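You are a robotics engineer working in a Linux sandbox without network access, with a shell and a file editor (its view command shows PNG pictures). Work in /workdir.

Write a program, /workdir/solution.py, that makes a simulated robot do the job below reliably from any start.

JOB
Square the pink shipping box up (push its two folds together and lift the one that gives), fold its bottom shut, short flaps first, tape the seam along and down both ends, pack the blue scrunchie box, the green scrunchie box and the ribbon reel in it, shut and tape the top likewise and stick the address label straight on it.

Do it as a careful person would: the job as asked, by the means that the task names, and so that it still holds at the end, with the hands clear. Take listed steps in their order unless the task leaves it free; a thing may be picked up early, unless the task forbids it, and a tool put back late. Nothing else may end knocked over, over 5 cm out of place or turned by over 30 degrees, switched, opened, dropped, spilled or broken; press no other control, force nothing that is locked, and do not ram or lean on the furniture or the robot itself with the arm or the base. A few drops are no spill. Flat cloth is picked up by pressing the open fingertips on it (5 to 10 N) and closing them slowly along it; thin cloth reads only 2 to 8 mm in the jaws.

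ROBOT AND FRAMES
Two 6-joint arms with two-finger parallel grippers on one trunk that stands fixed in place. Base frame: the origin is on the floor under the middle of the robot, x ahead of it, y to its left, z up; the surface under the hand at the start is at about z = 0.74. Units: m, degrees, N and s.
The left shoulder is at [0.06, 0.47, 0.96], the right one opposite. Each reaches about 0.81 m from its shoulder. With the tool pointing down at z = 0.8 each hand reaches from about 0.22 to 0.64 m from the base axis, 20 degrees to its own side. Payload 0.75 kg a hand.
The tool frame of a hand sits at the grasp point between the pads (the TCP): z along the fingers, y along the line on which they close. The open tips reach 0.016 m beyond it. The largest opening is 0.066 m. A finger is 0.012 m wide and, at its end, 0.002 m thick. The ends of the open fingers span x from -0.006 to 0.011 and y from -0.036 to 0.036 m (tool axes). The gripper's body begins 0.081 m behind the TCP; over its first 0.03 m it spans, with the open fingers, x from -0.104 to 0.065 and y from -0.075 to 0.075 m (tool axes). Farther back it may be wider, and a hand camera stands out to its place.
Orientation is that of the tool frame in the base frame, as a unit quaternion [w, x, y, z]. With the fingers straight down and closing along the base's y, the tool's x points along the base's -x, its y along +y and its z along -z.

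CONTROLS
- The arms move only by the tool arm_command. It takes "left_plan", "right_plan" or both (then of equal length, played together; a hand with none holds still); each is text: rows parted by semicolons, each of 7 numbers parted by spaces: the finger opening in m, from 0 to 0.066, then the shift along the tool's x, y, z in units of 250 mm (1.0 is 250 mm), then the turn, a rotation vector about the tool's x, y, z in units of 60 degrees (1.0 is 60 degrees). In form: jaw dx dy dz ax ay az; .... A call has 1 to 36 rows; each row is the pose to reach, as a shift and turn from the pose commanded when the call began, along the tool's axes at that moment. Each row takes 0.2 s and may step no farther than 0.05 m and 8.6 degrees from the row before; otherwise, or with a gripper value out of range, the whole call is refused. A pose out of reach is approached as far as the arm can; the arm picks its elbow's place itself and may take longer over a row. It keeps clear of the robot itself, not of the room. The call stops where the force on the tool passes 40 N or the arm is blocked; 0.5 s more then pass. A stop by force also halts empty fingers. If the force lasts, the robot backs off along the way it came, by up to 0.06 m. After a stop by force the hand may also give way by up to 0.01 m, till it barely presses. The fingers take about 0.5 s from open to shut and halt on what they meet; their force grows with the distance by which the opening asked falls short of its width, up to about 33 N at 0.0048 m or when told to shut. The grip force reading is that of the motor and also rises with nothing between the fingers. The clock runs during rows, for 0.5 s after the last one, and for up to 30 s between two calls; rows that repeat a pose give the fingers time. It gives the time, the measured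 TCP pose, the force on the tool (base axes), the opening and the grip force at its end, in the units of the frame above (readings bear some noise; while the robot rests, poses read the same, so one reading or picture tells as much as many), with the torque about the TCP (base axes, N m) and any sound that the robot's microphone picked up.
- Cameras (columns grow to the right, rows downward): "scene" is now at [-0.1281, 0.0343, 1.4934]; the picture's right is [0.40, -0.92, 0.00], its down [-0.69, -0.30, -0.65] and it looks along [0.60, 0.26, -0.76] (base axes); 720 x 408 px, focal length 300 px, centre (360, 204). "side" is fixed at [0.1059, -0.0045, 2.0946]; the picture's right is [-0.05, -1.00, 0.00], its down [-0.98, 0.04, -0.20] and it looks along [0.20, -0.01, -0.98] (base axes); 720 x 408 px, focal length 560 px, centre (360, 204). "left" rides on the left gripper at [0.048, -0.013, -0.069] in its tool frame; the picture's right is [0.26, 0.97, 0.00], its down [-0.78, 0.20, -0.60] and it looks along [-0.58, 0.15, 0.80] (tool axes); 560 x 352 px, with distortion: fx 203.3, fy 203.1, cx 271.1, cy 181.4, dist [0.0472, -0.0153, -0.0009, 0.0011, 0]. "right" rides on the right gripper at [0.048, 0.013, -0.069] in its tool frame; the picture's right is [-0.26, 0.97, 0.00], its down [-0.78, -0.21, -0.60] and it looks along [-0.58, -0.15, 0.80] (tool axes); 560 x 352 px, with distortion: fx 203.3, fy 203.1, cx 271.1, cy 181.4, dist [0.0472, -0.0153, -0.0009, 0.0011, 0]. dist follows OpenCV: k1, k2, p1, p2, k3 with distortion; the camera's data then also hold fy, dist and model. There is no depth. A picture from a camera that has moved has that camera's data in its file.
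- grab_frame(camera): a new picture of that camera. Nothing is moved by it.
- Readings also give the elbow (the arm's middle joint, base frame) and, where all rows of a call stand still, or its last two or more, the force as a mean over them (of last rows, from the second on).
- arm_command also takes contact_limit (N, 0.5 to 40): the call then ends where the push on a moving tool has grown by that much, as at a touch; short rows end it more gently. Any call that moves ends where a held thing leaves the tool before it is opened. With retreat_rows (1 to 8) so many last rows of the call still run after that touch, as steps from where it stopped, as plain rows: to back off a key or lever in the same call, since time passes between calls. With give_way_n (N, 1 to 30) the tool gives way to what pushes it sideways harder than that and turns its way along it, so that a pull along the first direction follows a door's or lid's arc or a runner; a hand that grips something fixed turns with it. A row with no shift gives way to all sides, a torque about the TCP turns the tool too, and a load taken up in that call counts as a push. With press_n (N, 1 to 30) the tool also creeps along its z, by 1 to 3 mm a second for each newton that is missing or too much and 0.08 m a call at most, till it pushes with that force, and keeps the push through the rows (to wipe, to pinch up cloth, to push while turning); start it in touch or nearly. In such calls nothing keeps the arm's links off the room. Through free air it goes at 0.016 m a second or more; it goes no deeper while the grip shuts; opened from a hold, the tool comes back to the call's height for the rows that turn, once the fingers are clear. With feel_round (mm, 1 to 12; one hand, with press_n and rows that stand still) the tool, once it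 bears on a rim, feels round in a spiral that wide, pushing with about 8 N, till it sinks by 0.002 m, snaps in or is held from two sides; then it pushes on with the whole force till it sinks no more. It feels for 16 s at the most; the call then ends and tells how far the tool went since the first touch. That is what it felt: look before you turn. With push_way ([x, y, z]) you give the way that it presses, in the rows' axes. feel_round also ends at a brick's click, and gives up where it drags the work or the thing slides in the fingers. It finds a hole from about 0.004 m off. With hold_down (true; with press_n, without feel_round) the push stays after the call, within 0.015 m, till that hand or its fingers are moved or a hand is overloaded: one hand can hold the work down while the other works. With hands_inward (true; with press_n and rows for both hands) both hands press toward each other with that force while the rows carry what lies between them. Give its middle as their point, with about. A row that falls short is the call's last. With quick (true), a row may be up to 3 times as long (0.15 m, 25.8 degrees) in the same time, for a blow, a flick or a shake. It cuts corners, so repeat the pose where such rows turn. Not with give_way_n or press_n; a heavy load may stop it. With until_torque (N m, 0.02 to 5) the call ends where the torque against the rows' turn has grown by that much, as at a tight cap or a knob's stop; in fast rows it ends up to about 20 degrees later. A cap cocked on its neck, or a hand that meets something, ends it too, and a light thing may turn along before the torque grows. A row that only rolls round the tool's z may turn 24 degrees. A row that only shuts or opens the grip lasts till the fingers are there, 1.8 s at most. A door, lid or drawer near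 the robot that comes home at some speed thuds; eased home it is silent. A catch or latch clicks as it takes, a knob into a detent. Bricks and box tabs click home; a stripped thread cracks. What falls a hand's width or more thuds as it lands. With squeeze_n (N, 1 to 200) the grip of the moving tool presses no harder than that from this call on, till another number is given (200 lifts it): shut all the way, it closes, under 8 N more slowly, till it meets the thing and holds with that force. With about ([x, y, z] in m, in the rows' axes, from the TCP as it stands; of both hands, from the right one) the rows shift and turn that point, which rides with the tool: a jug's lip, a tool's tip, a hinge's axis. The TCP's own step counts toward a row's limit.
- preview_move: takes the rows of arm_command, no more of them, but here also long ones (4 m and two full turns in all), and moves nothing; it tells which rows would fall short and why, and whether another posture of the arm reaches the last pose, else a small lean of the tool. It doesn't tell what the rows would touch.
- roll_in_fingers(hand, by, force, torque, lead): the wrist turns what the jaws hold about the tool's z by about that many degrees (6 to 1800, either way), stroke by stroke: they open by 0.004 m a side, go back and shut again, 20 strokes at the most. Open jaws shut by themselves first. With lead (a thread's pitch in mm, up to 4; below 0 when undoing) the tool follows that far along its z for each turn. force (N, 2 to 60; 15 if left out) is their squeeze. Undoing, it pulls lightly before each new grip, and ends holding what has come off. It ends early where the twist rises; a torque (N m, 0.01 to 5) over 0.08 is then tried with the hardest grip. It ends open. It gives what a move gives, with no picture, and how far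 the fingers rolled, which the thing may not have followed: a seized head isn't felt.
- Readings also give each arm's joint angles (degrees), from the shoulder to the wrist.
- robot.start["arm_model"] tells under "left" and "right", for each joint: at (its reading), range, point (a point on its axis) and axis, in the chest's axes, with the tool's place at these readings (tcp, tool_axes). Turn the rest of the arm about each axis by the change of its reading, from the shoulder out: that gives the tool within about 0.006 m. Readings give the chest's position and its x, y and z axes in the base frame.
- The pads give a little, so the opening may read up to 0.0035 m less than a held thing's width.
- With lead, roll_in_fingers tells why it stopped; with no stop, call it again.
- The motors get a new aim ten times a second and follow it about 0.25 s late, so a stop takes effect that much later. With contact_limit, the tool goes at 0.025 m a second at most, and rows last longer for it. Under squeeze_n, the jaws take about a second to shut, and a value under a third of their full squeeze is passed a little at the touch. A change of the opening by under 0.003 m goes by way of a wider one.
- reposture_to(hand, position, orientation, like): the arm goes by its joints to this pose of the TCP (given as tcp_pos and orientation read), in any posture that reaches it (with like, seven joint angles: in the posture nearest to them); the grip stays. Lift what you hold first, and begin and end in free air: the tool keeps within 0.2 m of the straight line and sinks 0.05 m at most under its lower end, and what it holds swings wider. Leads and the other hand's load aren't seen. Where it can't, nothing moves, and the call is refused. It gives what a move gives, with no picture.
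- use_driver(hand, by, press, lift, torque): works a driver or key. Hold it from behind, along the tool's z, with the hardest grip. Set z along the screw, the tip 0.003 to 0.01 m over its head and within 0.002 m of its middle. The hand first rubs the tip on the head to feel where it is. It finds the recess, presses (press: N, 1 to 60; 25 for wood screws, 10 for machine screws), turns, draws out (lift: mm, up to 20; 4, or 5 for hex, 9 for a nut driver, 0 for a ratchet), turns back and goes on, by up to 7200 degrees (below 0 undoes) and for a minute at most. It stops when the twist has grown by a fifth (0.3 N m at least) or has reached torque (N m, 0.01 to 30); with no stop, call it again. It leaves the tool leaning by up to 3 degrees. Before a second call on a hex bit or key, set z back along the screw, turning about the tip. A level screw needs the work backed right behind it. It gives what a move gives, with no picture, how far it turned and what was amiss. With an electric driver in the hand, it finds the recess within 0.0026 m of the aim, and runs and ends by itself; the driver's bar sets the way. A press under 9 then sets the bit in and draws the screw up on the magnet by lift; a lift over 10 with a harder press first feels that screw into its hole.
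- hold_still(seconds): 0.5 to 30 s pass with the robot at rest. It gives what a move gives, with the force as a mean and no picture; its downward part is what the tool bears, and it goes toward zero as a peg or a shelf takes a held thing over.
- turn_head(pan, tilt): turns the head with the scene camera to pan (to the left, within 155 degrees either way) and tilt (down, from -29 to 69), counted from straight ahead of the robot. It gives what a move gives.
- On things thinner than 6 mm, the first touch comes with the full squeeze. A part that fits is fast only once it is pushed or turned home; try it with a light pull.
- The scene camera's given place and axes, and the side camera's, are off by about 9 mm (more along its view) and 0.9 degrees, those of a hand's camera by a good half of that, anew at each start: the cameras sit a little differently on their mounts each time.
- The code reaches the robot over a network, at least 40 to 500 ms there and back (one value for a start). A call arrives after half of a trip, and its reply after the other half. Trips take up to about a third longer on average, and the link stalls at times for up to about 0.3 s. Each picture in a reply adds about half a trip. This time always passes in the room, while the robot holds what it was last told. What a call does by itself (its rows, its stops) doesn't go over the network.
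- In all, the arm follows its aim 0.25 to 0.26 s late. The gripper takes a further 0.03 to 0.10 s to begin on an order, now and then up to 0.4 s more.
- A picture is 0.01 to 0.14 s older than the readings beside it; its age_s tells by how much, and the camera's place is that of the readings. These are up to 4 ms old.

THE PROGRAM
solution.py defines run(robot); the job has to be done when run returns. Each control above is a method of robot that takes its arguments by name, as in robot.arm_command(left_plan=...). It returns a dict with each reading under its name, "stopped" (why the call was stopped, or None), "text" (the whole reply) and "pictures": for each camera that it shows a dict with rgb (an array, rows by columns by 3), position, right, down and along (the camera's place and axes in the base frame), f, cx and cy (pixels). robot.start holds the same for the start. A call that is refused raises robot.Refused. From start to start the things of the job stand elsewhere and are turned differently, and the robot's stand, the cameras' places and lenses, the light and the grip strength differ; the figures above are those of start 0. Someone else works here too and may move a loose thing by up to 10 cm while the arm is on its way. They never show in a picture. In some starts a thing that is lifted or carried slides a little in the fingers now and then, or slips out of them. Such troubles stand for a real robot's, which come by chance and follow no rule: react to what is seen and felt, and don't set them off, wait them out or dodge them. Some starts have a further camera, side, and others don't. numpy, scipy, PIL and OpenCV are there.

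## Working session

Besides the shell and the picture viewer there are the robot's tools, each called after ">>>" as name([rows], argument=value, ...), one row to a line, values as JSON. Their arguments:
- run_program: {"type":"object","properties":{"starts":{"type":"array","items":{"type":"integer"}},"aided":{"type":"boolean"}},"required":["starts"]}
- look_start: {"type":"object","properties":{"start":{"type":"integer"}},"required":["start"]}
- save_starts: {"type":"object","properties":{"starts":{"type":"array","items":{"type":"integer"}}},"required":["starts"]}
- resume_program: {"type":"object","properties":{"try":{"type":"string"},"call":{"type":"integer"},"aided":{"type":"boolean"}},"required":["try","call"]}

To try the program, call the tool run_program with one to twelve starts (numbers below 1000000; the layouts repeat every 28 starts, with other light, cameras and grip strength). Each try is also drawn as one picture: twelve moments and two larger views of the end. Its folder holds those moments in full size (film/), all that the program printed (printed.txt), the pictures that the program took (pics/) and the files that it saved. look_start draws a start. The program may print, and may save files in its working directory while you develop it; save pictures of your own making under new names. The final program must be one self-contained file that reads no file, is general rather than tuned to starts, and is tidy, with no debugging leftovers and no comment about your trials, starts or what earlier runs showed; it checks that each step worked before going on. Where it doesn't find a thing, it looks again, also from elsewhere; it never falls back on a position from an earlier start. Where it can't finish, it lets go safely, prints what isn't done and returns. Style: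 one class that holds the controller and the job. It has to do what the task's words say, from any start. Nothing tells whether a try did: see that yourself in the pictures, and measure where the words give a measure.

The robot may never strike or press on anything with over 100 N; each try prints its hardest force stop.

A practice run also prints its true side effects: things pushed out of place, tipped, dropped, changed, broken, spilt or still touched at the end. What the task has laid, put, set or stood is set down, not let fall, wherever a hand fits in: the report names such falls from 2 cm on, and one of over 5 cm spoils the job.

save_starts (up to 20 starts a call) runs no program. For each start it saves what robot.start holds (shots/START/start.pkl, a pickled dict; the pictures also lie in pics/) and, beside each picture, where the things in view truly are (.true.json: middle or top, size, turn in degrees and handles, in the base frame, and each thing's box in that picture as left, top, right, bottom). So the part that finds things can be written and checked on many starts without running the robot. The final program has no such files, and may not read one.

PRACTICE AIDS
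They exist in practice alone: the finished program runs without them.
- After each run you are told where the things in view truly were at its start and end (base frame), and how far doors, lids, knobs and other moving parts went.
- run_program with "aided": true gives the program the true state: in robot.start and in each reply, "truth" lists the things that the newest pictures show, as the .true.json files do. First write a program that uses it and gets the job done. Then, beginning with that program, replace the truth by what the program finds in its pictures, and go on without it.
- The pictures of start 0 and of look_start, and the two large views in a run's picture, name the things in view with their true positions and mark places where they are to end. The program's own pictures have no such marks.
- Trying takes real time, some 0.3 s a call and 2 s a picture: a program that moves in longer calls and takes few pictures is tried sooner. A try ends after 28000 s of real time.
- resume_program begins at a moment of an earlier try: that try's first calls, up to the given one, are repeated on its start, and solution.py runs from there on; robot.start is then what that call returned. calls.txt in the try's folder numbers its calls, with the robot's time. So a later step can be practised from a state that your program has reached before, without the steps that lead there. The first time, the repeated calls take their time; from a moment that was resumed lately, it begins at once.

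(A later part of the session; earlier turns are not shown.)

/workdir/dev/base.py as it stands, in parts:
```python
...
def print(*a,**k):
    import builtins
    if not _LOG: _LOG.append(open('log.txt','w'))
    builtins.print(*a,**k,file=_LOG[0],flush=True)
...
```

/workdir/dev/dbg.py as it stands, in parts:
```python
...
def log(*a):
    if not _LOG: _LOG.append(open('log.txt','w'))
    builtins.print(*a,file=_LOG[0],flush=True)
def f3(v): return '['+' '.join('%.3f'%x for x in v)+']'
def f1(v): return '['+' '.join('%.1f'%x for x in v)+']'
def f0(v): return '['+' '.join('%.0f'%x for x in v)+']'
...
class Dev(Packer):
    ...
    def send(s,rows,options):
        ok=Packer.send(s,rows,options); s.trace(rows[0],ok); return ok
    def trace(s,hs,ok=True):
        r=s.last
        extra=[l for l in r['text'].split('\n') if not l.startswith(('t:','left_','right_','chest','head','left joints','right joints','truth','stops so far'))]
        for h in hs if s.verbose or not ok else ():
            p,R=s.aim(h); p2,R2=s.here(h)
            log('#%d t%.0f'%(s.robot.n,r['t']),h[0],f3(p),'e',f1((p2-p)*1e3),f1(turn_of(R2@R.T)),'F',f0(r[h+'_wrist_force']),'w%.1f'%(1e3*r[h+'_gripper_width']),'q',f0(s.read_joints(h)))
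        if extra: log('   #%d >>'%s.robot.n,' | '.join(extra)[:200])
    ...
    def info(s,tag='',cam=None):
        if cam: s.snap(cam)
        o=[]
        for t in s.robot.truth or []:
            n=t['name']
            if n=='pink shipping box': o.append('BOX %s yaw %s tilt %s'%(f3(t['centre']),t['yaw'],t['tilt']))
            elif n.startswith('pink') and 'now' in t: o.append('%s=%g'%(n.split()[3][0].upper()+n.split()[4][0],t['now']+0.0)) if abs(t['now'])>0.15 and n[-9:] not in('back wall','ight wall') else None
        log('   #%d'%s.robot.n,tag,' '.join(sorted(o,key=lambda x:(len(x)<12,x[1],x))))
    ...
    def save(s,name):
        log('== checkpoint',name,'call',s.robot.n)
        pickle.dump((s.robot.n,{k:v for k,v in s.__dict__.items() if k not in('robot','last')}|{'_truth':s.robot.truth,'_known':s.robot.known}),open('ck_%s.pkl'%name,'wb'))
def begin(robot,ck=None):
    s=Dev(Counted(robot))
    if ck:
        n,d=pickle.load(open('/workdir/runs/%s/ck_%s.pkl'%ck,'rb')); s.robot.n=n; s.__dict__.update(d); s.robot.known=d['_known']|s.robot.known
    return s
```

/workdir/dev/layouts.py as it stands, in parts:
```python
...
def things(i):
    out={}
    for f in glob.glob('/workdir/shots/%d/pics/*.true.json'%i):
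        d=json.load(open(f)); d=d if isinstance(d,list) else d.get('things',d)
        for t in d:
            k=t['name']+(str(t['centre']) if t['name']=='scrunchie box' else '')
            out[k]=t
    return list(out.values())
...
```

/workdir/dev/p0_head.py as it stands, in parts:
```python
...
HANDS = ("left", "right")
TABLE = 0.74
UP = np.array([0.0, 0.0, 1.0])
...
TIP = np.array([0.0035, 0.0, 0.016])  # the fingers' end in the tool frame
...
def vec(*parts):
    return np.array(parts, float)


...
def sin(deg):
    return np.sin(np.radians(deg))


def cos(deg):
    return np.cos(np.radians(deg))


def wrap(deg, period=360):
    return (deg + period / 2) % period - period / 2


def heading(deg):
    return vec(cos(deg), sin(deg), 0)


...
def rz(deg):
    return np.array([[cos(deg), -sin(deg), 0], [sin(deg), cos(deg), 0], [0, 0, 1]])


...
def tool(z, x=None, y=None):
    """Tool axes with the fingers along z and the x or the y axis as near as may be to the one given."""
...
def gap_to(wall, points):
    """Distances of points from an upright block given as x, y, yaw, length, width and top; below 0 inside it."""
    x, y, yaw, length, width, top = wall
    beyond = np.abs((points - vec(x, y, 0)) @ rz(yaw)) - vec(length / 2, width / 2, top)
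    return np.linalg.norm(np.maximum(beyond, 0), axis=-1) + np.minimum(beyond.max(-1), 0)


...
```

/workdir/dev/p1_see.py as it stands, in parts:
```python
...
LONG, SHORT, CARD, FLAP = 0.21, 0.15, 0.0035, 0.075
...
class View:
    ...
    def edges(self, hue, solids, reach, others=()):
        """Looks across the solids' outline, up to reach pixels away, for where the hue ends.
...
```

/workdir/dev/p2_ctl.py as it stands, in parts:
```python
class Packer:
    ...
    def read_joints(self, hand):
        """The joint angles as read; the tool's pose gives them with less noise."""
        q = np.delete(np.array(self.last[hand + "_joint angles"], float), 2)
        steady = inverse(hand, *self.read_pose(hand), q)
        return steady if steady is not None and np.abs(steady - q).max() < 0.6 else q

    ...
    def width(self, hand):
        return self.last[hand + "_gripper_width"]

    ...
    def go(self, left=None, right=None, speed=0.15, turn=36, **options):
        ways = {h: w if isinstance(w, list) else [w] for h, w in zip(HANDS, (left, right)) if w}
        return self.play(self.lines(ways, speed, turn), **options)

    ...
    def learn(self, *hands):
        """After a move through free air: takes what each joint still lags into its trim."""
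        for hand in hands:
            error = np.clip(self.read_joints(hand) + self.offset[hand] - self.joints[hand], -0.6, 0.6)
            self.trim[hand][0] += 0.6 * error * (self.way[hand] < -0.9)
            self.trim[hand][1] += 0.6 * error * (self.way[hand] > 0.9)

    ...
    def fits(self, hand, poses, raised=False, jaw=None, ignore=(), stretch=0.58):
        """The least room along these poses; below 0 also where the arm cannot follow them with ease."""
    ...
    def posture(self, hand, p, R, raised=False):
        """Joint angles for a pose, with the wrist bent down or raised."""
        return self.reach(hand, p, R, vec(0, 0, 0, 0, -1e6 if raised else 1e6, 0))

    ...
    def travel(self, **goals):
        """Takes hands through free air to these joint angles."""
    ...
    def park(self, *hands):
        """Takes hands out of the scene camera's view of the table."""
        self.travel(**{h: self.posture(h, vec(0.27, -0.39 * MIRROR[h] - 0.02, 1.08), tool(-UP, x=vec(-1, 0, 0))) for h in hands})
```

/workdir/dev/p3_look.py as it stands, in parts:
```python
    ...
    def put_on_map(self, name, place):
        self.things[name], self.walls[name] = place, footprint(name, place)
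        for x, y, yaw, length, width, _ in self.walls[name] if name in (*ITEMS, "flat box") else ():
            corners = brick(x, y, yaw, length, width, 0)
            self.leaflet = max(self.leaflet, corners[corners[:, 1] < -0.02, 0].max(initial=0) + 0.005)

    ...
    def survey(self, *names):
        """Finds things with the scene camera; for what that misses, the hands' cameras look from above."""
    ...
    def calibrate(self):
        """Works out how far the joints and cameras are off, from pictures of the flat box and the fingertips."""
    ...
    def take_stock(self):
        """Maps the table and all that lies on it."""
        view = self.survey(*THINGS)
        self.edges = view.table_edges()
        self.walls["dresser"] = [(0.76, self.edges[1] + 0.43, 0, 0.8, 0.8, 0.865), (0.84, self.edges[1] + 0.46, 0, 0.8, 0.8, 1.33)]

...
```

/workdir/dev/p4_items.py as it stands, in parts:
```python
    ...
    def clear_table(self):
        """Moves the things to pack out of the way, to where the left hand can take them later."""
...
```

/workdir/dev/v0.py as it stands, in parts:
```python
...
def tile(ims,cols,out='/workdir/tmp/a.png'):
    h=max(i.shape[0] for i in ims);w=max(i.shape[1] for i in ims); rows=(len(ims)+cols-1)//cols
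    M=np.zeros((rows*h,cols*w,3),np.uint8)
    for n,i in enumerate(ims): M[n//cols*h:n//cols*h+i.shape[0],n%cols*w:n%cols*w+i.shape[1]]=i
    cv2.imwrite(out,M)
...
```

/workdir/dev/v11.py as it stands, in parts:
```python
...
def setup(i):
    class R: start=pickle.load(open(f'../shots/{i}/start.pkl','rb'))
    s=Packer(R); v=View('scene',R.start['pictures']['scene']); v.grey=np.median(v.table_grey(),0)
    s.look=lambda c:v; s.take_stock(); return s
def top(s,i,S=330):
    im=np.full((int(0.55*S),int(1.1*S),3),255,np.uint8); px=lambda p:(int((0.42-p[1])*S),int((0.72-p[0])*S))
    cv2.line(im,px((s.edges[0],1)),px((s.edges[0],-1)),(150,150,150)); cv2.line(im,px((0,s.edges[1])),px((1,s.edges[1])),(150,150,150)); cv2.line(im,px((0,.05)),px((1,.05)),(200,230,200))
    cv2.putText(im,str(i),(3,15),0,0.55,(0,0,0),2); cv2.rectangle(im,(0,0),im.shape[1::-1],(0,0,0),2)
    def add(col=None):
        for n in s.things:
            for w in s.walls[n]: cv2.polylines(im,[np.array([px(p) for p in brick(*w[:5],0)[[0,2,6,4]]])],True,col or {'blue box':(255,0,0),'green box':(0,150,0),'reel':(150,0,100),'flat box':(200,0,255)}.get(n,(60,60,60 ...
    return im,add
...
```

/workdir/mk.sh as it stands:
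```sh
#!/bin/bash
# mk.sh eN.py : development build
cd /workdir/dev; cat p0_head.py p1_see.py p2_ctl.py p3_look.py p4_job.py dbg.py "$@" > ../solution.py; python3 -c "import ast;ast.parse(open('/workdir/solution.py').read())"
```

```bash
cd /workdir/dev; for f in e33.py e36.py e40.py dry.py v11.py layouts.py v0.py; do echo "#### $f"; cat $f; done; cat ../show.sh ../last.sh
```

```text
#### e33.py
def run(robot):
    s=begin(robot,('050_start3','a')); s.verbose=False
    f=heading(13); a=heading(103)
    def P(fw,side,up,pitch=20,roll=0,yaw=0):
        R=rz(yaw)@turned(roll*f)@tool(f*cos(pitch)-UP*sin(pitch),x=-a); return L+fw*f+side*a+up*UP-R@TIP,R
    def rep(tag):
        t=s.T('address label'); u=s.T('label feeder'); d=np.linalg.norm(vec(*t['centre'])-u['centre']) if t and u else 1
        log('   ',tag,'t%.0f'%s.last['t'],'e',f1(1e3*s.short('left')),f1(turn_of(s.here('left')[1]@s.aim('left')[1].T)),'F',f0(s.last['left_wrist_force']),s.last['left_torque'],'w%.1f'%(1e3*s.width('left')),t and (t['centre'],t['yaw'],t['tilt'],t['foot_top_z']),u and (u['centre'],u['yaw'],u['tilt']),'%.3f'%d,[l[:40] for l in s.last['text'].split('\n') if 'heard' in l or 'stopped' in l])
        return d>0.069 or t['tilt']>u['tilt']+3 or abs(t['yaw']-u['yaw'])>2
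    L=vec(.596,.204,.816)
    s.snap('left'); d=-0.016
    s.go(left=[(*P(-0.05,0,0.002,12),0.02),P(d,0,0.002,12)],speed=0.05); rep('in')
    s.grip('left',0); rep('gripped')
    for yaw in (3,6,9,12,15,20,10,0,-10,-20):
        ok=s.go(left=P(d,0,0.002,12,0,yaw),speed=0.03,turn=15)
        done=rep(yaw)
        if done or not ok: break
    s.snap('left')
    if done:
        s.go(left=[P(d,0,0.012,12,0,yaw),P(d-0.03,0,0.03,12,0,yaw)],speed=0.03); rep('away'); s.snap('left')
        s.go(left=[P(d-0.08,0,0.06,12,0,0)],speed=0.05); rep('away'); s.snap('left','scene')
    s.save('b')
#### e36.py
def run(robot):
    s=begin(robot,('057_start3','b')); s.verbose=False
    s.box=vec(.351,-.1475,-64); c,e,n=s.frame(); top=0.841; C=c-0.033*n+top*UP
    def P(al,up,pitch,slip=14):
        d=heading(-64+slip); R=tool(d*cos(pitch)-UP*sin(pitch),y=-UP); return C+al*e+up*UP-R@(TIP+vec(0,0,0.006)),R
    def rep(tag):
        t=s.T('address label'); q=t and vec(*t['centre'])-C
        log('   ',tag,'t%.0f'%s.last['t'],'e',f1(1e3*s.short('left')),f1(1e3*s.short('right')),'w%.1f'%(1e3*s.width('left')),t and (f0(1e3*vec(q@e,q@n,q[2])),t['yaw'],t['tilt'],t['foot_top_z']),f0(s.read_joints('left')),[l[:40] for l in s.last['text'].split('\n') if 'heard' in l or 'stopped' in l])
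    s.shift('left',0.04*UP)
    s.go(left=[P(-0.012,0.07,25)],speed=0.12); s.learn('left'); s.snap('left'); rep('above'); s.save('a')
    for al,up,pitch in((-0.008,0.03,30),(-0.008,0.02,30),(-0.009,0.012,30),(-0.01,0.005,32),(-0.01,0.0,35),(-0.01,-0.004,35)):
        s.go(left=[P(al,up,pitch)],speed=0.03); rep(up)
    s.snap('left'); s.save('b')
    s.go(left=[(*P(-0.01,0.003,35),0.008)],speed=0.03); rep('open')
    p,R=s.aim('left')
    for k in(0.005,0.01,0.02,0.04):
        s.move('left',p-k*R[:,2],speed=0.03); rep('back')
        if k in(0.01,0.04): s.snap('left')
    s.save('c')
    s.snap('scene')
#### e40.py
def run(robot):
    s=begin(robot)
    s.last=s.robot.turn_head(pan=-5,tilt=52)
    s.park(*HANDS)
    v=s.look('scene'); flat=s.find_flat(v); log(flat)
    for h in HANDS:
        for q in s.viewpoints(h,vec(*flat[:2],TABLE),10):
            s.travel(**{h:q}); s.look(h); log(h,f0(q),f3(s.aim(h)[0]),f1(1e3*s.short(h)),'t%.0f'%s.last['t'])
        s.park(h)
    s.look('scene'); s.save('a')
#### dry.py
"""dry.py START [RUN CK]: runs ../solution.py on an ideal robot (frozen pictures and truth), to catch errors"""
import sys,pickle,runpy,os,numpy as np,json,glob
from scipy.spatial.transform import Rotation
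os.environ['DRY']='1'; os.makedirs('/workdir/tmp/dry',exist_ok=True); os.chdir('/workdir/tmp/dry'); G=runpy.run_path('/workdir/solution.py')
S=pickle.load(open('/workdir/shots/%d/start.pkl'%(int(sys.argv[1])%28),'rb')); H=G['HANDS']
sys.path.insert(0,'/workdir/dev'); from layouts import things
class M:
    class Refused(Exception): pass
    def __init__(s):
        s.off={h:np.zeros(6) for h in H}; s.t=0; s.truth=things(int(sys.argv[1])%28); s.pics=S['pictures']
        s.q={h:np.delete(S[h+'_joint angles'],2) for h in H}; s.pose={h:G['forward'](h,s.q[h]) for h in H}; s.jaw={h:0.066 for h in H}
        if len(sys.argv)>2:
            n,d=pickle.load(open('/workdir/runs/%s/ck_%s.pkl'%tuple(sys.argv[2:4]),'rb'))
            s.pose=dict(d['sent']); s.q={h:d['joints'][h].copy() for h in H}; s.jaw=dict(d['jaw']); s.truth=d['_truth']
            f=[x for x in sorted(glob.glob('/workdir/runs/%s/view_*_scene.pkl'%sys.argv[2])) if int(x[-13:-10])<=n+3]
            if f: s.pics=dict(s.pics,scene=pickle.load(open(f[-1],'rb'))['pic'])
        s.start=s.rep()
    def rep(s):
        r={'t':s.t,'stopped':None,'text':'','truth':s.truth}
        for h in H:
            p,R=s.pose[h]; q=G['inverse'](h,p,R,s.q[h])
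            if q is None: print('ROBOT CANNOT REACH',h,p); q=s.q[h]
            s.q[h]=q; q=q+G['SAG']*G['joint_loads'](h,q); p,R=G['forward'](h,q); x,y,z,w=Rotation.from_matrix(R).as_quat()
            r.update({h+'_tcp_pos':list(p),h+'_orientation':[w,x,y,z],h+'_joint angles':list(np.insert(q,2,0)),h+'_gripper_width':max(s.jaw[h],float(os.environ.get('W',0))),h+'_wrist_force':[0,0,0],h+'_grip_force':0,h+'_torque':[0,0,0]})
        return r
    def grab_frame(s,camera): return {'pictures':{camera:s.pics.get(camera,s.pics['scene'])},'text':'','stopped':None,'truth':s.truth}
    def arm_command(s,left_plan=None,right_plan=None,**k):
        for h,pl in(('left',left_plan),('right',right_plan)):
            if not pl: continue
            p,R=s.pose[h]; rows=np.array([[float(x) for x in r.split()] for r in pl.split(';')])
            for r in rows:
                s.pose[h]=(p+R@r[1:4]*0.25,R@G['turned'](r[4:]*60)); s.jaw[h]=r[0]; q=s.q[h]; s.rep()
                if np.abs(s.q[h]-q).max()>25: print('JOINT JUMP',h,q.round(),s.q[h].round())
        s.t+=0.2*len(rows)+0.5; return s.rep()
    def reposture_to(s,hand,position,orientation,like):
        w,x,y,z=orientation; s.pose[hand]=(np.array(position),Rotation.from_quat([x,y,z,w]).as_matrix()); s.q[hand]=np.delete(like,2); s.t+=2; return s.rep()
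    def __getattr__(s,k): return lambda **kw:s.rep()
m=M(); G['run'](m); print('dry ok, t %.0f'%m.t)
#### v11.py
from v0 import *
from layouts import things
exec(open('p2_ctl.py').read()+open('p3_look.py').read()+open('p4_items.py').read())
def setup(i):
    class R: start=pickle.load(open(f'../shots/{i}/start.pkl','rb'))
    s=Packer(R); v=View('scene',R.start['pictures']['scene']); v.grey=np.median(v.table_grey(),0)
    s.look=lambda c:v; s.take_stock(); return s
def top(s,i,S=330):
    im=np.full((int(0.55*S),int(1.1*S),3),255,np.uint8); px=lambda p:(int((0.42-p[1])*S),int((0.72-p[0])*S))
    cv2.line(im,px((s.edges[0],1)),px((s.edges[0],-1)),(150,150,150)); cv2.line(im,px((0,s.edges[1])),px((1,s.edges[1])),(150,150,150)); cv2.line(im,px((0,.05)),px((1,.05)),(200,230,200))
    cv2.putText(im,str(i),(3,15),0,0.55,(0,0,0),2); cv2.rectangle(im,(0,0),im.shape[1::-1],(0,0,0),2)
    def add(col=None):
        for n in s.things:
            for w in s.walls[n]: cv2.polylines(im,[np.array([px(p) for p in brick(*w[:5],0)[[0,2,6,4]]])],True,col or {'blue box':(255,0,0),'green box':(0,150,0),'reel':(150,0,100),'flat box':(200,0,255)}.get(n,(60,60,60)),1,cv2.LINE_AA)
    return im,add
if __name__=='__main__':
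  ims=[]
  for i in range(28):
    s=setup(i); im,add=top(s,i); add((210,210,210)); moves=[]; t=time.time()
    def rem(name,hand,side,lean,spot,end): moves.append(name[0]+hand[0]+str(lean)); s.put_on_map(name,spot)
    s.remove=rem; s.clear_table(); add(); ims.append(im)
    print(i,moves,[n for n in ITEMS if s.in_the_way(n,s.things[n])],'%.1f'%(time.time()-t),end=' | ')
  tile(ims,5)
#### layouts.py
import json,glob,numpy as np,cv2
def things(i):
    out={}
    for f in glob.glob('/workdir/shots/%d/pics/*.true.json'%i):
        d=json.load(open(f)); d=d if isinstance(d,list) else d.get('things',d)
        for t in d:
            k=t['name']+(str(t['centre']) if t['name']=='scrunchie box' else '')
            out[k]=t
    return list(out.values())
if __name__=='__main__':
    S=330; tiles=[]
    for i in range(28):
        im=np.full((int(0.75*S),int(1.15*S),3),255,np.uint8)
        px=lambda p:(int((0.45-p[1])*S),int((0.9-p[0])*S))
        def rect(c,sz,yaw,col):
            e=np.array([np.cos(np.radians(yaw)),np.sin(np.radians(yaw))]);n=np.array([-e[1],e[0]])
            P=[np.array(c[:2])+a*e*sz[0]/2+b*n*sz[1]/2 for a,b in((1,1),(1,-1),(-1,-1),(-1,1))]
            cv2.polylines(im,[np.array([px(p) for p in P])],True,col,1,cv2.LINE_AA)
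        for x in(0.2,0.4,0.6,0.8): cv2.line(im,px((x,1)),px((x,-1)),(225,225,225))
        for y in(-.6,-.4,-0.2,0,0.2,.4): cv2.line(im,px((0,y)),px((1,y)),(225,225,225) if y else (150,150,150))
        for t in things(i):
            n=t['name']
            if n=='pink shipping box':
                e=np.array([np.cos(np.radians(t['yaw'])),np.sin(np.radians(t['yaw']))])
                rect(np.array(t['centre'][:2])+0.075*e,(0.36,0.246),t['yaw'],(200,0,255))
            elif 'size' in t and 'centre' in t and 'yaw' in t:
                col={'scrunchie box':(0,150,0),'ribbon reel':(150,0,100),'red tape gun':(0,0,255),'address label':(255,0,0)}.get(n,(80,80,80))
                rect(t['centre'],t['size'],t['yaw'],col)
        cv2.putText(im,str(i),(3,15),0,0.55,(0,0,0),2); cv2.rectangle(im,(0,0),im.shape[1::-1],(0,0,0),2)
        tiles.append(im)
    tiles+= [tiles[0]*0]*2
    cv2.imwrite('/workdir/tmp/a.png',np.vstack([np.hstack(tiles[k:k+5]) for k in range(0,30,5)]))
#### v0.py
import sys,pickle,glob,json,time; sys.path.insert(0,'/workdir')
exec(open('/workdir/dev/p0_head.py').read()); exec(open('/workdir/dev/p1_see.py').read())
np.set_printoptions(precision=2,suppress=True,linewidth=170)
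def draw(v,solids,seen=None,k=2,box=None):
    im=cv2.resize(np.clip(v.rgb[...,::-1],0,255).astype(np.uint8),None,fx=k,fy=k,interpolation=cv2.INTER_CUBIC)
    P=lambda p:(int(round((p[0]+.5)*k-.5)),int(round((p[1]+.5)*k-.5)))
    if solids:
        for p in v.outline(solids)[1]: cv2.circle(im,P(p),1,(255,255,0),-1)
    if seen is not None:
        for p in seen[1]: cv2.circle(im,P(p),1,(0,0,255),-1)
    if box: im=im[int(box[1]*k):int(box[3]*k),int(box[0]*k):int(box[2]*k)]
    return im
def tile(ims,cols,out='/workdir/tmp/a.png'):
    h=max(i.shape[0] for i in ims);w=max(i.shape[1] for i in ims); rows=(len(ims)+cols-1)//cols
    M=np.zeros((rows*h,cols*w,3),np.uint8)
    for n,i in enumerate(ims): M[n//cols*h:n//cols*h+i.shape[0],n%cols*w:n%cols*w+i.shape[1]]=i
    cv2.imwrite(out,M)
def load(run,pat='*'):
    V=[]
    for f in sorted(glob.glob('/workdir/runs/%s/view_%s.pkl'%(run,pat))):
        d=pickle.load(open(f,'rb')); v=View(d['name'],d['pic'],d['joints']); v.correct(d['error']); v.grey=d['grey']; v.d=d; v.n=int(f.split('view_')[1][:3]); V.append(v)
    return V
def named(tr,n): return [t for t in tr if t['name']==n]
#!/bin/bash
# show.sh [pattern] [cols] [scale]: log of the newest run and a mosaic of its pictures in tmp/a.png
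cd /workdir; R=$(./last.sh); date +%T; cut -c1-330 $R/log.txt | tail -${N:-60}
python3 -c "
from lib_view import *
import re
f=[x for x in sorted(glob.glob('$R/pics/*.png')) if re.search('${1:-.}',x.split('/')[-1]) and '/000_' not in x][-${M:-6}:]
if f: mosaic(f,'tmp/a.png',${2:-3},${3:-0.9})
"
#!/bin/bash
ls -d /workdir/runs/* | sort -V | tail -${1:-1}
```

View /workdir/start0/pics/000_scene.png

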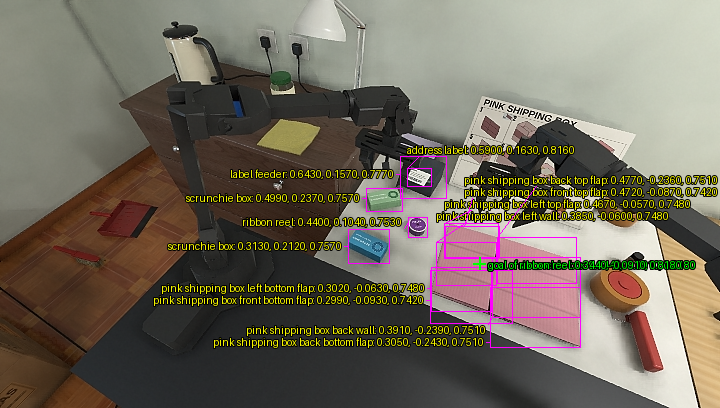

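```bash
cd /workdir; sed -i 's/p3_look.py p4_job.py/p3_look.py p4_items.py p4_job.py/' mk.sh; cd dev; time python3 v11.py; nproc
```

```text
0 [] [] 0.0 | 1 ['bl15', 'gl30'] [] 0.4 | 2 ['bl30', 'gr30', 'gl0'] [] 0.8 | 3 [] [] 0.0 | 4 ['bl0'] [] 0.6 | 5 ['gl30'] [] 0.3 | 6 ['gl30', 'rl30'] [] 0.4 | 7 ['bl30', 'rl44'] [] 0.6 | 8 ['bl30', 'rl30'] [] 0.4 | 9 ['rl30'] [] 0.2 | 10 ['bl15'] [] 0.3 | 11 ['bl30', 'rl30'] [] 0.4 | 12 ['rr30', 'rl30'] ['blue box'] 0.4 | 13 ['gl15'] [] 0.4 | 14 ['bl15', 'gl30'] [] 0.6 | 15 ['br30', 'bl30', 'rr44', 'rl15'] [] 1.1 | 16 ['gr30', 'gl30', 'rl30'] [] 1.0 | 17 ['bl30', 'rl30'] [] 0.4 | 18 ['br30', 'br0', 'br0', 'br0', 'br0', 'br0'] ['blue box', 'reel'] 8.0 | 19 ['gl44', 'bl30', 'rl30'] [] 0.7 | 20 ['gl30'] ['blue box'] 0.5 | 21 ['gl30', 'rl30'] [] 0.4 | 22 [] [] 0.0 | 23 ['gl30'] [] 0.4 | 24 ['bl30', 'rl30'] [] 0.4 | 25 ['bl0', 'gl30', 'rl30'] [] 0.7 | 26 ['gr44', 'gl15'] [] 0.6 | 27 ['gr30', 'gr30', 'gr30', 'gr30', 'gr30', 'gr30'] ['green box'] 4.2 | 2
real	0m53.635s
user	0m53.162s
sys	0m0.336s
```

View /workdir/tmp/a.png

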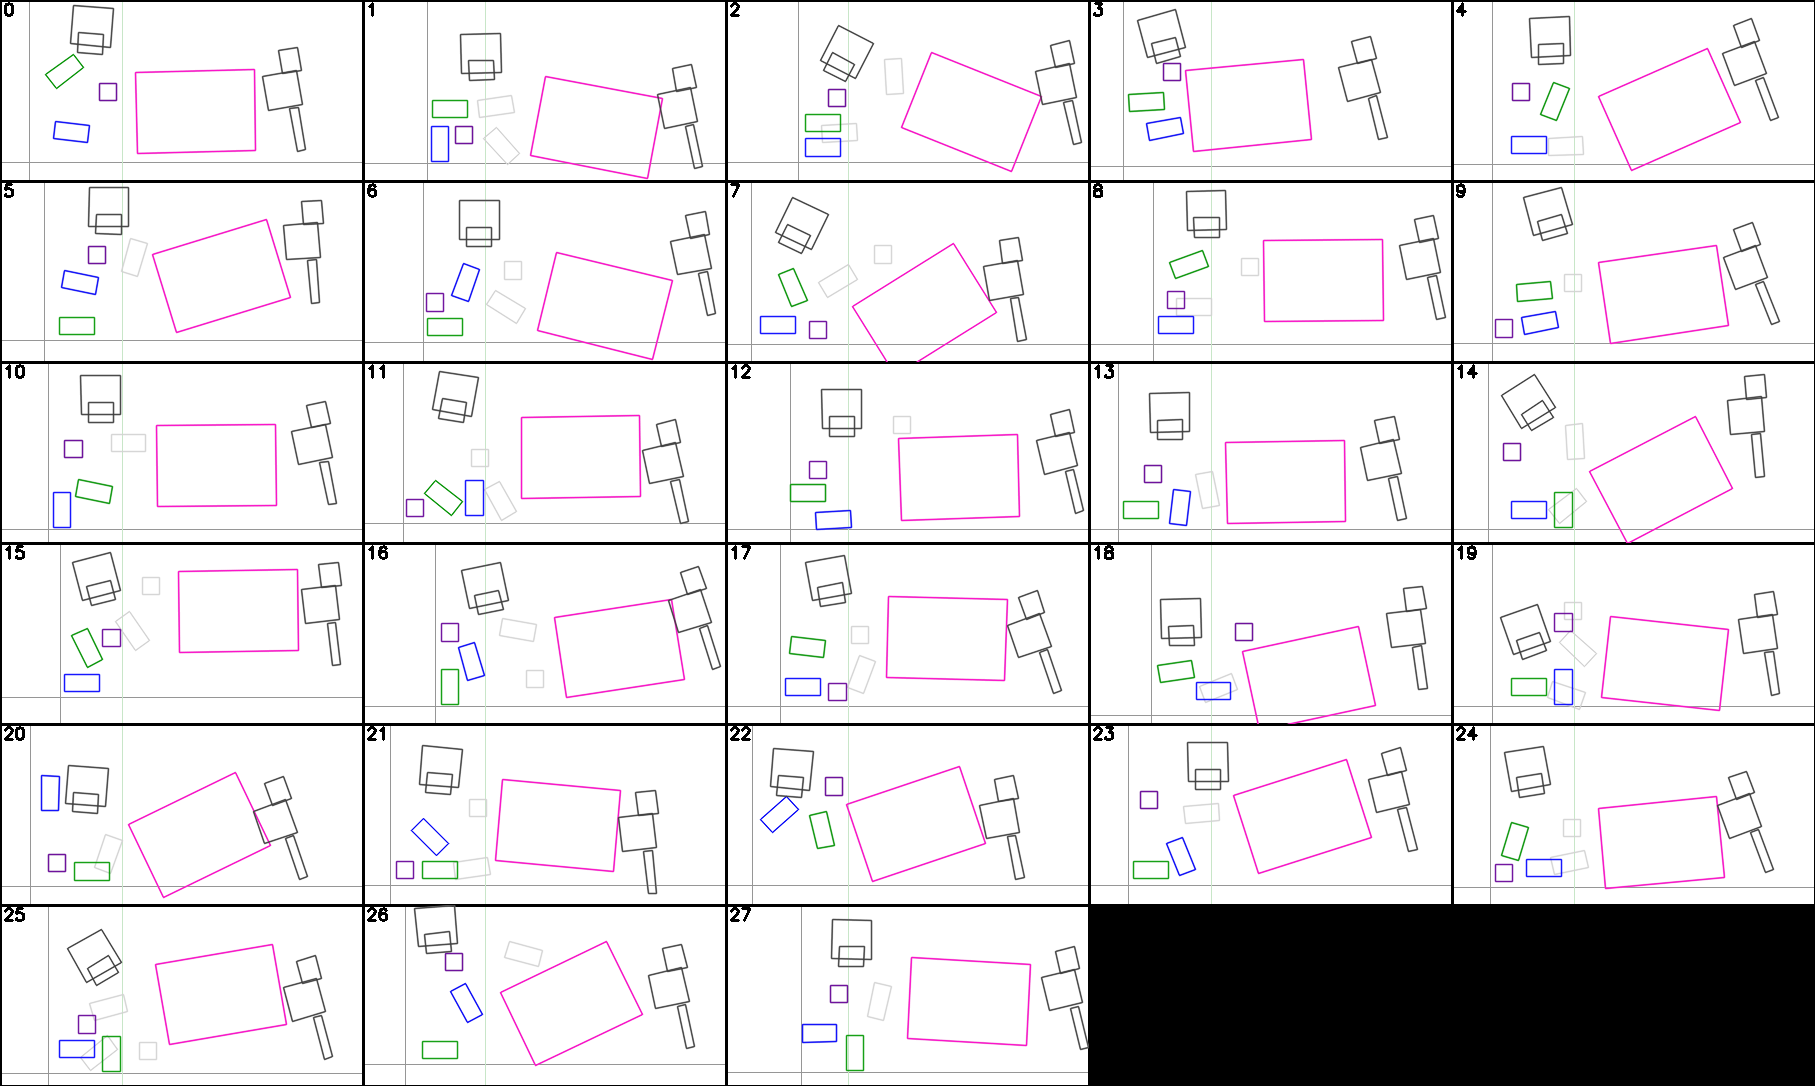

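```bash
cd /workdir/dev; cat > p5_open.py <<'EOF'

    # ------------------------------------------------------------------ opening the box

    def fold_poses(self, flat, heights=(0.0, 0.0), gap=0.0, angle=0.0):
        """Poses of the shut fingers at the flat box's folds, the right one raised on its arc by angle."""
        e, n = heading(flat[2]), heading(flat[2] + 90)
        c, corner = vec(*flat[:2], TABLE), vec(-0.002, 0, 0.016)
        aside = np.interp(flat[2], (-110, -75), (0.4, 0.1))
        left, right = tool(sin(28) * e - cos(28) * UP + aside * n, x=-e), tool(-UP, x=e)
        arc = SHORT * ((cos(angle) - 1) * e + sin(angle) * UP)
        return ((c - (0.18 + gap) * e + (0.0052 + heights[0]) * UP - left @ corner, left),
                (c + (0.18 + gap) * e + arc + heights[1] * UP - right @ corner, right))

    def flap_grip(self, place, slant):
        """Pose of the right hand on the upper near flap of the opened box, as it lies, and the pose before that."""
        e, n = heading(place[2]), heading(place[2] + 90)
        p = vec(*place[:2], TABLE + 0.008) + SHORT * (cos(place[3]) * e + sin(place[3]) * UP) - 0.1035 * n
        R = tool(cos(28) * heading(place[2] + 90 + slant) - sin(28) * UP, y=UP)
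        return (p - 0.05 * R[:, 2] - 0.008 * UP, R), (p, R)

    def flap_slant(self, place):
        """The room for the right hand at the opened box's flap, and the best slant to come in at."""
        return max((min(self.fits("right", self.flap_grip(place, slant), jaw=0.055, ignore=("flat box", "table")), 0.02)
                    - 1e-4 * abs(slant - 60), slant) for slant in (60, 50, 70, 40))

    def room_to_open(self, flat):
        """The least room that the hands have to open the flat box at this place and to take it up."""
        poses = zip(HANDS, *(self.fold_poses(flat, gap=gap) for gap in (0.012, -0.02)))
        room = min(self.fits(hand, way, jaw=0, ignore=("flat box", "table"), stretch=0.57) for hand, *way in poses)
        front = flat[:2] - 0.075 * heading(flat[2])[:2]
        return room if room < 0.01 else min(room, self.flap_slant(vec(*front, flat[2], 27))[0])

    def flat_gap(self, flat):
        """How far the flat box at this place keeps from other things and from the table's ends."""
        rim = [(u, v, 0.0) for u in np.linspace(-0.18, 0.18, 19) for v in np.linspace(-0.123, 0.123, 13)]
        rim = vec(*flat[:2], 0.75) + np.array(rim) @ rz(flat[2]).T
        gaps = [gap_to(wall, rim).min() for name, walls in self.walls.items() if name not in ("flat box", "table") for wall in walls]
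        return min(*gaps, self.leaflet + 0.01 - rim[:, 0].max(), flat[0] - self.edges[0] - 0.09)

    def flat_goal(self):
        """Where to slide the flat box so that both hands can work on it."""
        flat = self.things["flat box"]
        least = min(self.flat_gap(flat) - 0.003, 0.012)
        goals = [vec(x, y, flat[2]) for x, y in product(np.arange(0.33, 0.46, 0.01), np.arange(-0.3, -0.04, 0.01))]
        goals = [goal for goal in goals if all(self.flat_gap(flat + part * (goal - flat)) > least for part in (1, 0.5))]
        return max(goals, default=flat, key=lambda goal: min(self.room_to_open(goal), 0.02) - 0.04 * np.linalg.norm(goal - (0.39, -0.18, flat[2])))
EOF
cat > v12.py <<'EOF'
from v0 import *
from layouts import things
exec(open('p2_ctl.py').read()+open('p3_look.py').read()+open('p4_items.py').read()+open('p5_open.py').read())
exec(open('v11.py').read().split('\n',3)[3].split("if __name__")[0])
ims=[]
for i in range(28):
    s=setup(i); im,add=top(s,i); add((210,210,210))
    def rem(name,hand,side,lean,spot,end): s.put_on_map(name,spot)
    s.remove=rem; s.clear_table(); t=time.time(); f=s.things['flat box']; r0=s.room_to_open(f); g=s.flat_goal() if r0<0.012 else f
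    print(i,'%.0f'%f[2],'%.0f->%.0f'%(max(r0*1e3,-99),max(-99,1e3*s.room_to_open(g))),(100*(g-f)[:2]).round(),'%.1fs'%(time.time()-t),end=' | ')
    s.put_on_map('flat box',g); add(); ims.append(im)
tile(ims,5)
EOF
time python3 v12.py
```

```text
0 -89 3->16 [1. 2.] 0.4s | 1 -101 -99->10 [ 1. 10.] 0.7s | 2 -112 -99->8 [-0. 13.] 0.4s | 3 -84 -5->10 [ -4. -10.] 0.4s | 4 -66 -1->13 [0. 6.] 0.3s | 5 -73 -8->20 [-4.  7.] 0.7s | 6 -104 -99->9 [ 2. 10.] 0.6s | 7 -58 -39->-5 [7. 0.] 0.8s | 8 -89 -99->20 [ 0. 11.] 1.4s | 9 -82 -4->14 [-1.  3.] 0.5s | 10 -89 19->19 [0. 0.] 0.0s | 11 -89 -22->20 [-1.  6.] 0.7s | 12 -88 3->20 [ 5. 10.] 1.5s | 13 -89 9->19 [3. 1.] 1.2s | 14 -63 -20->1 [3. 3.] 0.6s | 15 -89 -99->20 [-9. 10.] 1.1s | 16 -81 -99->20 [-1. 11.] 1.2s | 17 -92 -18->19 [-3.  6.] 1.1s | 18 -78 -18->20 [10.  5.] 1.4s | 19 -96 -99->10 [1. 6.] 0.4s | 20 -64 -8->12 [3. 3.] 0.4s | 21 -95 -22->15 [-0.  6.] 0.6s | 22 -72 -9->18 [-3.  4.] 0.3s | 23 -72 3->20 [-5.  4.] 0.9s | 24 -85 -11->19 [3. 5.] 0.5s | 25 -80 -7->20 [-3.  7.] 0.8s | 26 -64 20->20 [0. 0.] 0.0s | 27 -93 -99->20 [ 0. 11.] 0.7s | 
real	1m9.510s
user	1m9.131s
sys	0m0.313s
```

View /workdir/tmp/a.png

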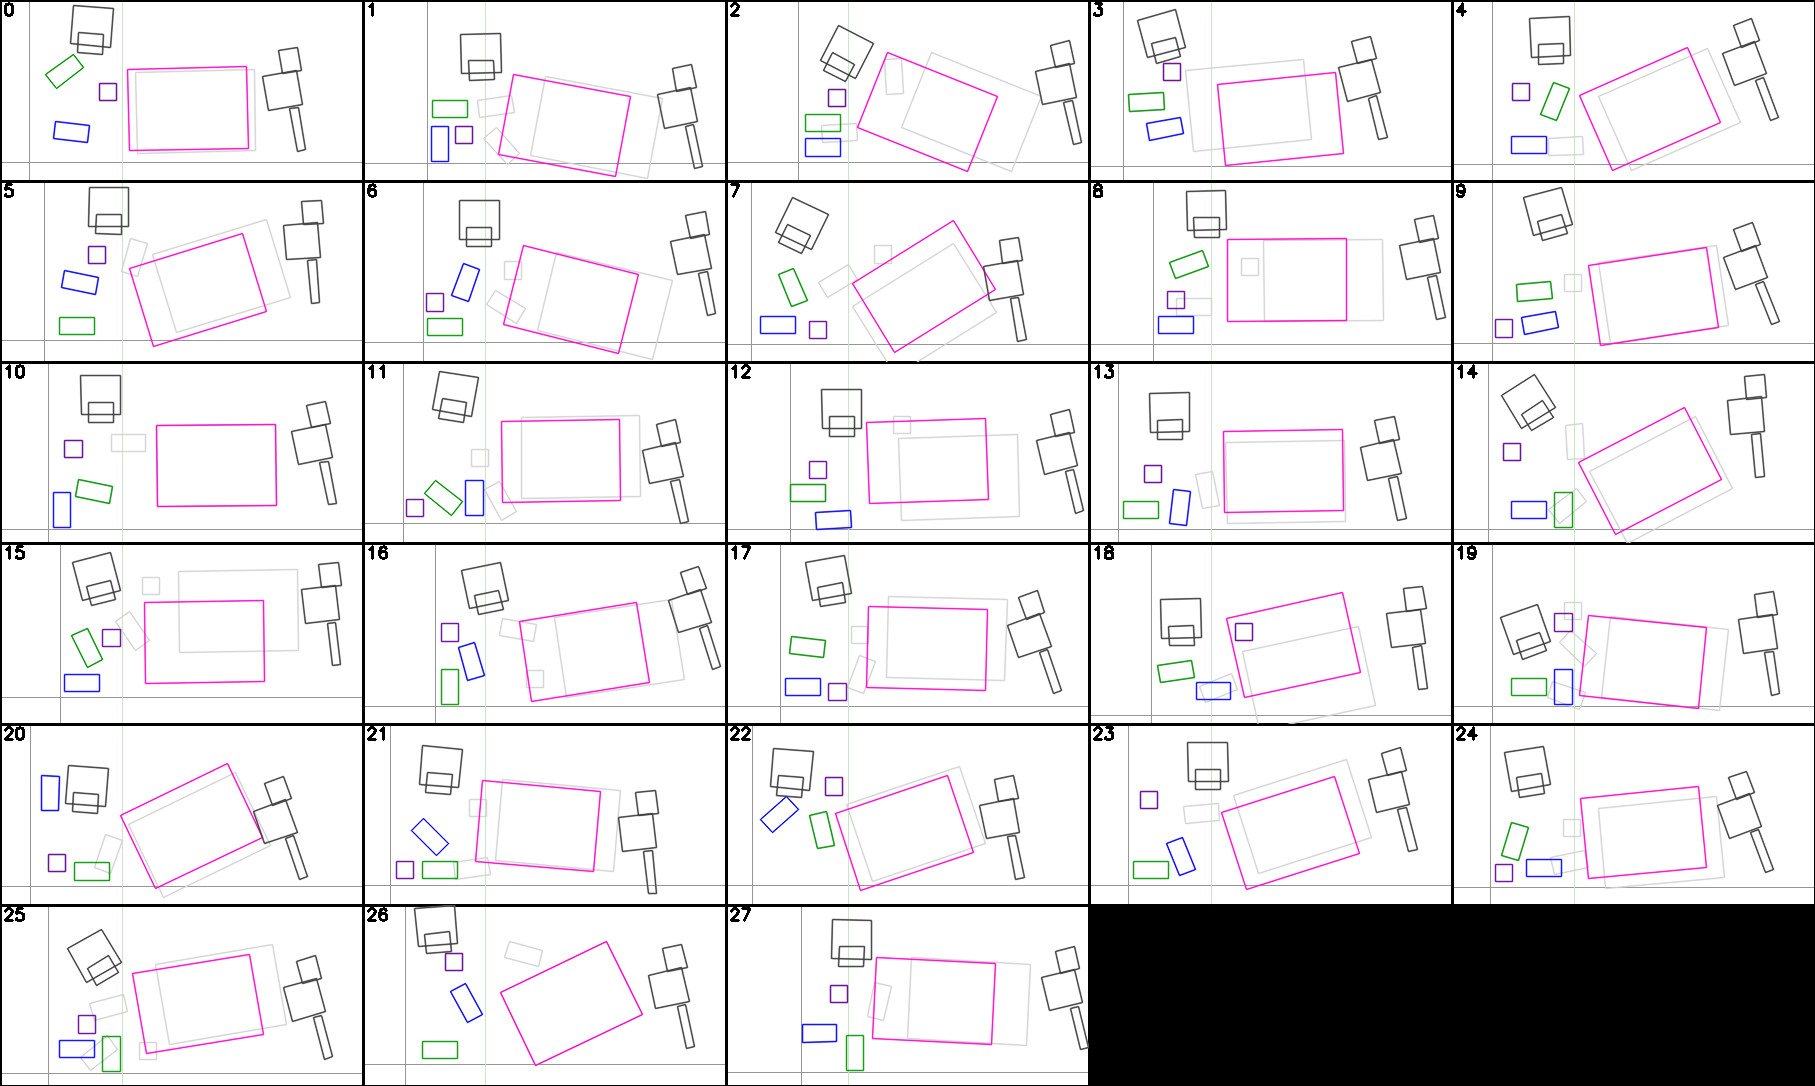

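```bash
cd /workdir/dev; sed -i 's/p4_items.py p4_job.py/p4_items.py p5_open.py p4_job.py/' ../mk.sh
python3 - <<'EOF'
s=open('dbg.py').read()
s=s.replace("""        ok=Packer.send(s,rows,options); s.trace(rows[0],ok); return ok""","""        ok=Packer.send(s,rows,options); s.trace(rows[0],ok)
        with open('forces.pkl','ab') as f:
            for h in rows[0]: pickle.dump(dict(n=s.robot.n,h=h,ok=ok,sent=s.sent[h],q=s.read_joints(h),aim=s.joints[h],off=s.offset[h],way=s.way[h],F=s.last[h+'_wrist_force'],T=s.last[h+'_torque'],w=s.width(h),carried=s.carried[h]),f)
        return ok""")
s=s.replace("""def begin(robot""","""    def err(s,*names):
        K=s.robot.known; o=[]
        for n in names or s.things:
            p=s.things[n]
            c=[t for k,t in K.items() if k.startswith({'flat box':'pink shipping box','reel':'ribbon reel','gun':'red tape gun','label':'address label'}.get(n,'scrunchie box')) and (n!='flat box' or k=='pink shipping box')]
            if not c: continue
            t=min(c,key=lambda t:np.linalg.norm(vec(*t['centre'][:2])-p[:2])); q=vec(*t['centre'][:2])+(0.075*heading(t['yaw'])[:2] if n=='flat box' else 0)
            o.append('%s %s %.1f'%(n,f0(1e3*(p[:2]-q)),0 if n=='reel' else wrap(p[2]-t['yaw'],180)))
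        log('   ERR',' | '.join(o))
    def remove(s,name,*a):
        log('remove',name,f3(s.things[name]),a,'t%.0f'%s.last['t']); Packer.remove(s,name,*a)
    def confirm(s,name,view):
        ok=Packer.confirm(s,name,view); log('confirm',name,ok); s.err(name); return ok
def begin(robot""")
open('dbg.py','w').write(s)
EOF
cat > e41.py <<'EOF'
def run(robot):
    s=begin(robot)
    s.last=s.robot.turn_head(pan=-5,tilt=52)
    s.park(*HANDS); s.take_stock(); s.err(); s.calibrate(); s.take_stock(); s.err(); log(f1(s.error['left']),f1(s.error['right']),f1(s.error['scene']),'t%.0f'%s.last['t']); s.save('a')
    s.clear_table(); s.park('left'); s.take_stock(); s.err(); s.save('b')
    flat=s.things['flat box']; goal=s.flat_goal(); log(f3(flat),f3(goal)); s.info('before')
    R=tool(-UP,x=vec(-1,0,0)); P=lambda f,z:(vec(*f[:2],0.752+z)-R@TIP,R,0)
    s.travel(right=s.posture('right',*P(flat,0.05)[:2])); s.verbose=True
    s.go(right=[P(flat,0.012)],speed=0.05); s.learn('right')
    for z in(0.003,0,-0.003,-0.006): s.go(right=[P(flat,z)],speed=0.03); s.info('z')
    s.go(right=[P(flat+0.3*(goal-flat),-0.006)],speed=0.05); s.info('slid')
    s.go(right=[P(goal,-0.006)],speed=0.05); s.info('slid')
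    s.go(right=[P(goal,0.04)],speed=0.05); s.info('up'); s.verbose=False
    s.park('right'); s.survey('flat box'); s.err('flat box'); log(f3(s.things['flat box'])); s.info('after'); s.save('c')
EOF
../mk.sh e41.py; python3 dry.py 0 2>&1 | tail -5; cat ../tmp/dry/log.txt
```

```text
dry ok, t 108
   #4 >> 
   ERR flat box [-7 -8] -0.7 | blue box [6 -9] -2.1 | green box [5 -14] -1.3 | reel [0 -12] 0.0 | label [-1 -18] -88.7
   #7 >> 
   #9 >> 
   #11 >> 
   #13 >> 
   #14 >> 
   #16 >> 
   #18 >> 
   #20 >> 
   #22 >> 
   #23 >> 
   #24 >> 
   #26 >> 
   #28 >> 
   #30 >> 
   #32 >> 
   #34 >> 
   #36 >> 
   #38 >> 
   ERR flat box [3 -14] 0.0 | blue box [9 -14] 0.7 | green box [8 -18] -0.5 | reel [5 -16] 0.0 | label [3 -30] -88.4
[-0.8 -0.0 0.1 0.0 -0.1 -1.2 2.2 0.3 4.3 -0.0 -0.2 0.1] [-0.8 1.1 -0.3 -0.0 -0.6 3.2 -1.5 2.9 0.9 0.3 0.2 -0.0] [3.9 -2.5 2.8 -0.2 0.1 -0.8] t92
== checkpoint a call 40
   #41 >> 
   ERR flat box [3 -14] 0.0 | blue box [9 -14] 0.7 | green box [8 -18] -0.5 | reel [5 -16] 0.0 | label [3 -30] -88.4
== checkpoint b call 42
[0.392 -0.179 -87.976] [0.390 -0.160 -87.976]
   #42 before BOX [0.386 -0.090 0.742] yaw -88.0 tilt 0 Lw=2
   #43 >> 
#44 t98 r [0.395 -0.179 0.780] e [-0.1 -0.0 -0.0] [-0.0 0.0 0.0] F [0 0 0] w0.0 q [42 33 97 0 50 38]
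   #44 >> 
#45 t99 r [0.395 -0.179 0.771] e [-0.0 -0.0 -0.0] [-0.0 0.0 0.0] F [0 0 0] w0.0 q [42 34 97 0 49 38]
   #45 >> 
   #45 z BOX [0.386 -0.090 0.742] yaw -88.0 tilt 0 Lw=2
#46 t99 r [0.395 -0.179 0.768] e [-0.0 -0.0 -0.1] [-0.0 0.0 0.0] F [0 0 0] w0.0 q [42 34 97 0 48 38]
   #46 >> 
   #46 z BOX [0.386 -0.090 0.742] yaw -88.0 tilt 0 Lw=2
#47 t100 r [0.395 -0.179 0.765] e [-0.0 -0.0 -0.1] [-0.0 0.0 0.0] F [0 0 0] w0.0 q [42 35 97 0 48 38]
   #47 >> 
   #47 z BOX [0.386 -0.090 0.742] yaw -88.0 tilt 0 Lw=2
#48 t101 r [0.395 -0.179 0.762] e [-0.1 -0.0 -0.1] [-0.0 0.0 0.0] F [0 0 0] w0.0 q [42 35 97 0 47 38]
   #48 >> 
   #48 z BOX [0.386 -0.090 0.742] yaw -88.0 tilt 0 Lw=2
#49 t102 r [0.395 -0.174 0.762] e [-0.0 -0.0 -0.1] [-0.0 0.0 0.0] F [0 0 0] w0.0 q [42 35 96 0 48 38]
   #49 >> 
   #49 slid BOX [0.386 -0.090 0.742] yaw -88.0 tilt 0 Lw=2
#50 t102 r [0.393 -0.160 0.762] e [-0.1 -0.1 -0.2] [-0.0 0.0 0.0] F [0 0 0] w0.0 q [44 37 94 0 49 40]
   #50 >> 
   #50 slid BOX [0.386 -0.090 0.742] yaw -88.0 tilt 0 Lw=2
#51 t104 r [0.393 -0.160 0.808] e [0.8 0.7 3.3] [0.3 -0.3 0.0] F [0 0 0] w0.0 q [44 31 93 0 55 40]
   #51 >> 
   #51 up BOX [0.386 -0.090 0.742] yaw -88.0 tilt 0 Lw=2
   #52 >> 
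   ERR flat box [3 -14] 0.0
[0.392 -0.179 -87.976]
   #53 after BOX [0.386 -0.090 0.742] yaw -88.0 tilt 0 Lw=2
== checkpoint c call 53
```

```bash
cd /workdir/dev; sed -i "s/extra=\[l for l in r\['text'\].split('\\\\n') if not l.startswith/extra=[l for l in r['text'].split('\\\\n') if l and not l.startswith/" dbg.py; grep -n "extra=" dbg.py | cut -c1-90; ../mk.sh e41.py
```

```text
39:        extra=[l for l in r['text'].split('\n') if l and not l.startswith(('t:','left_'
```

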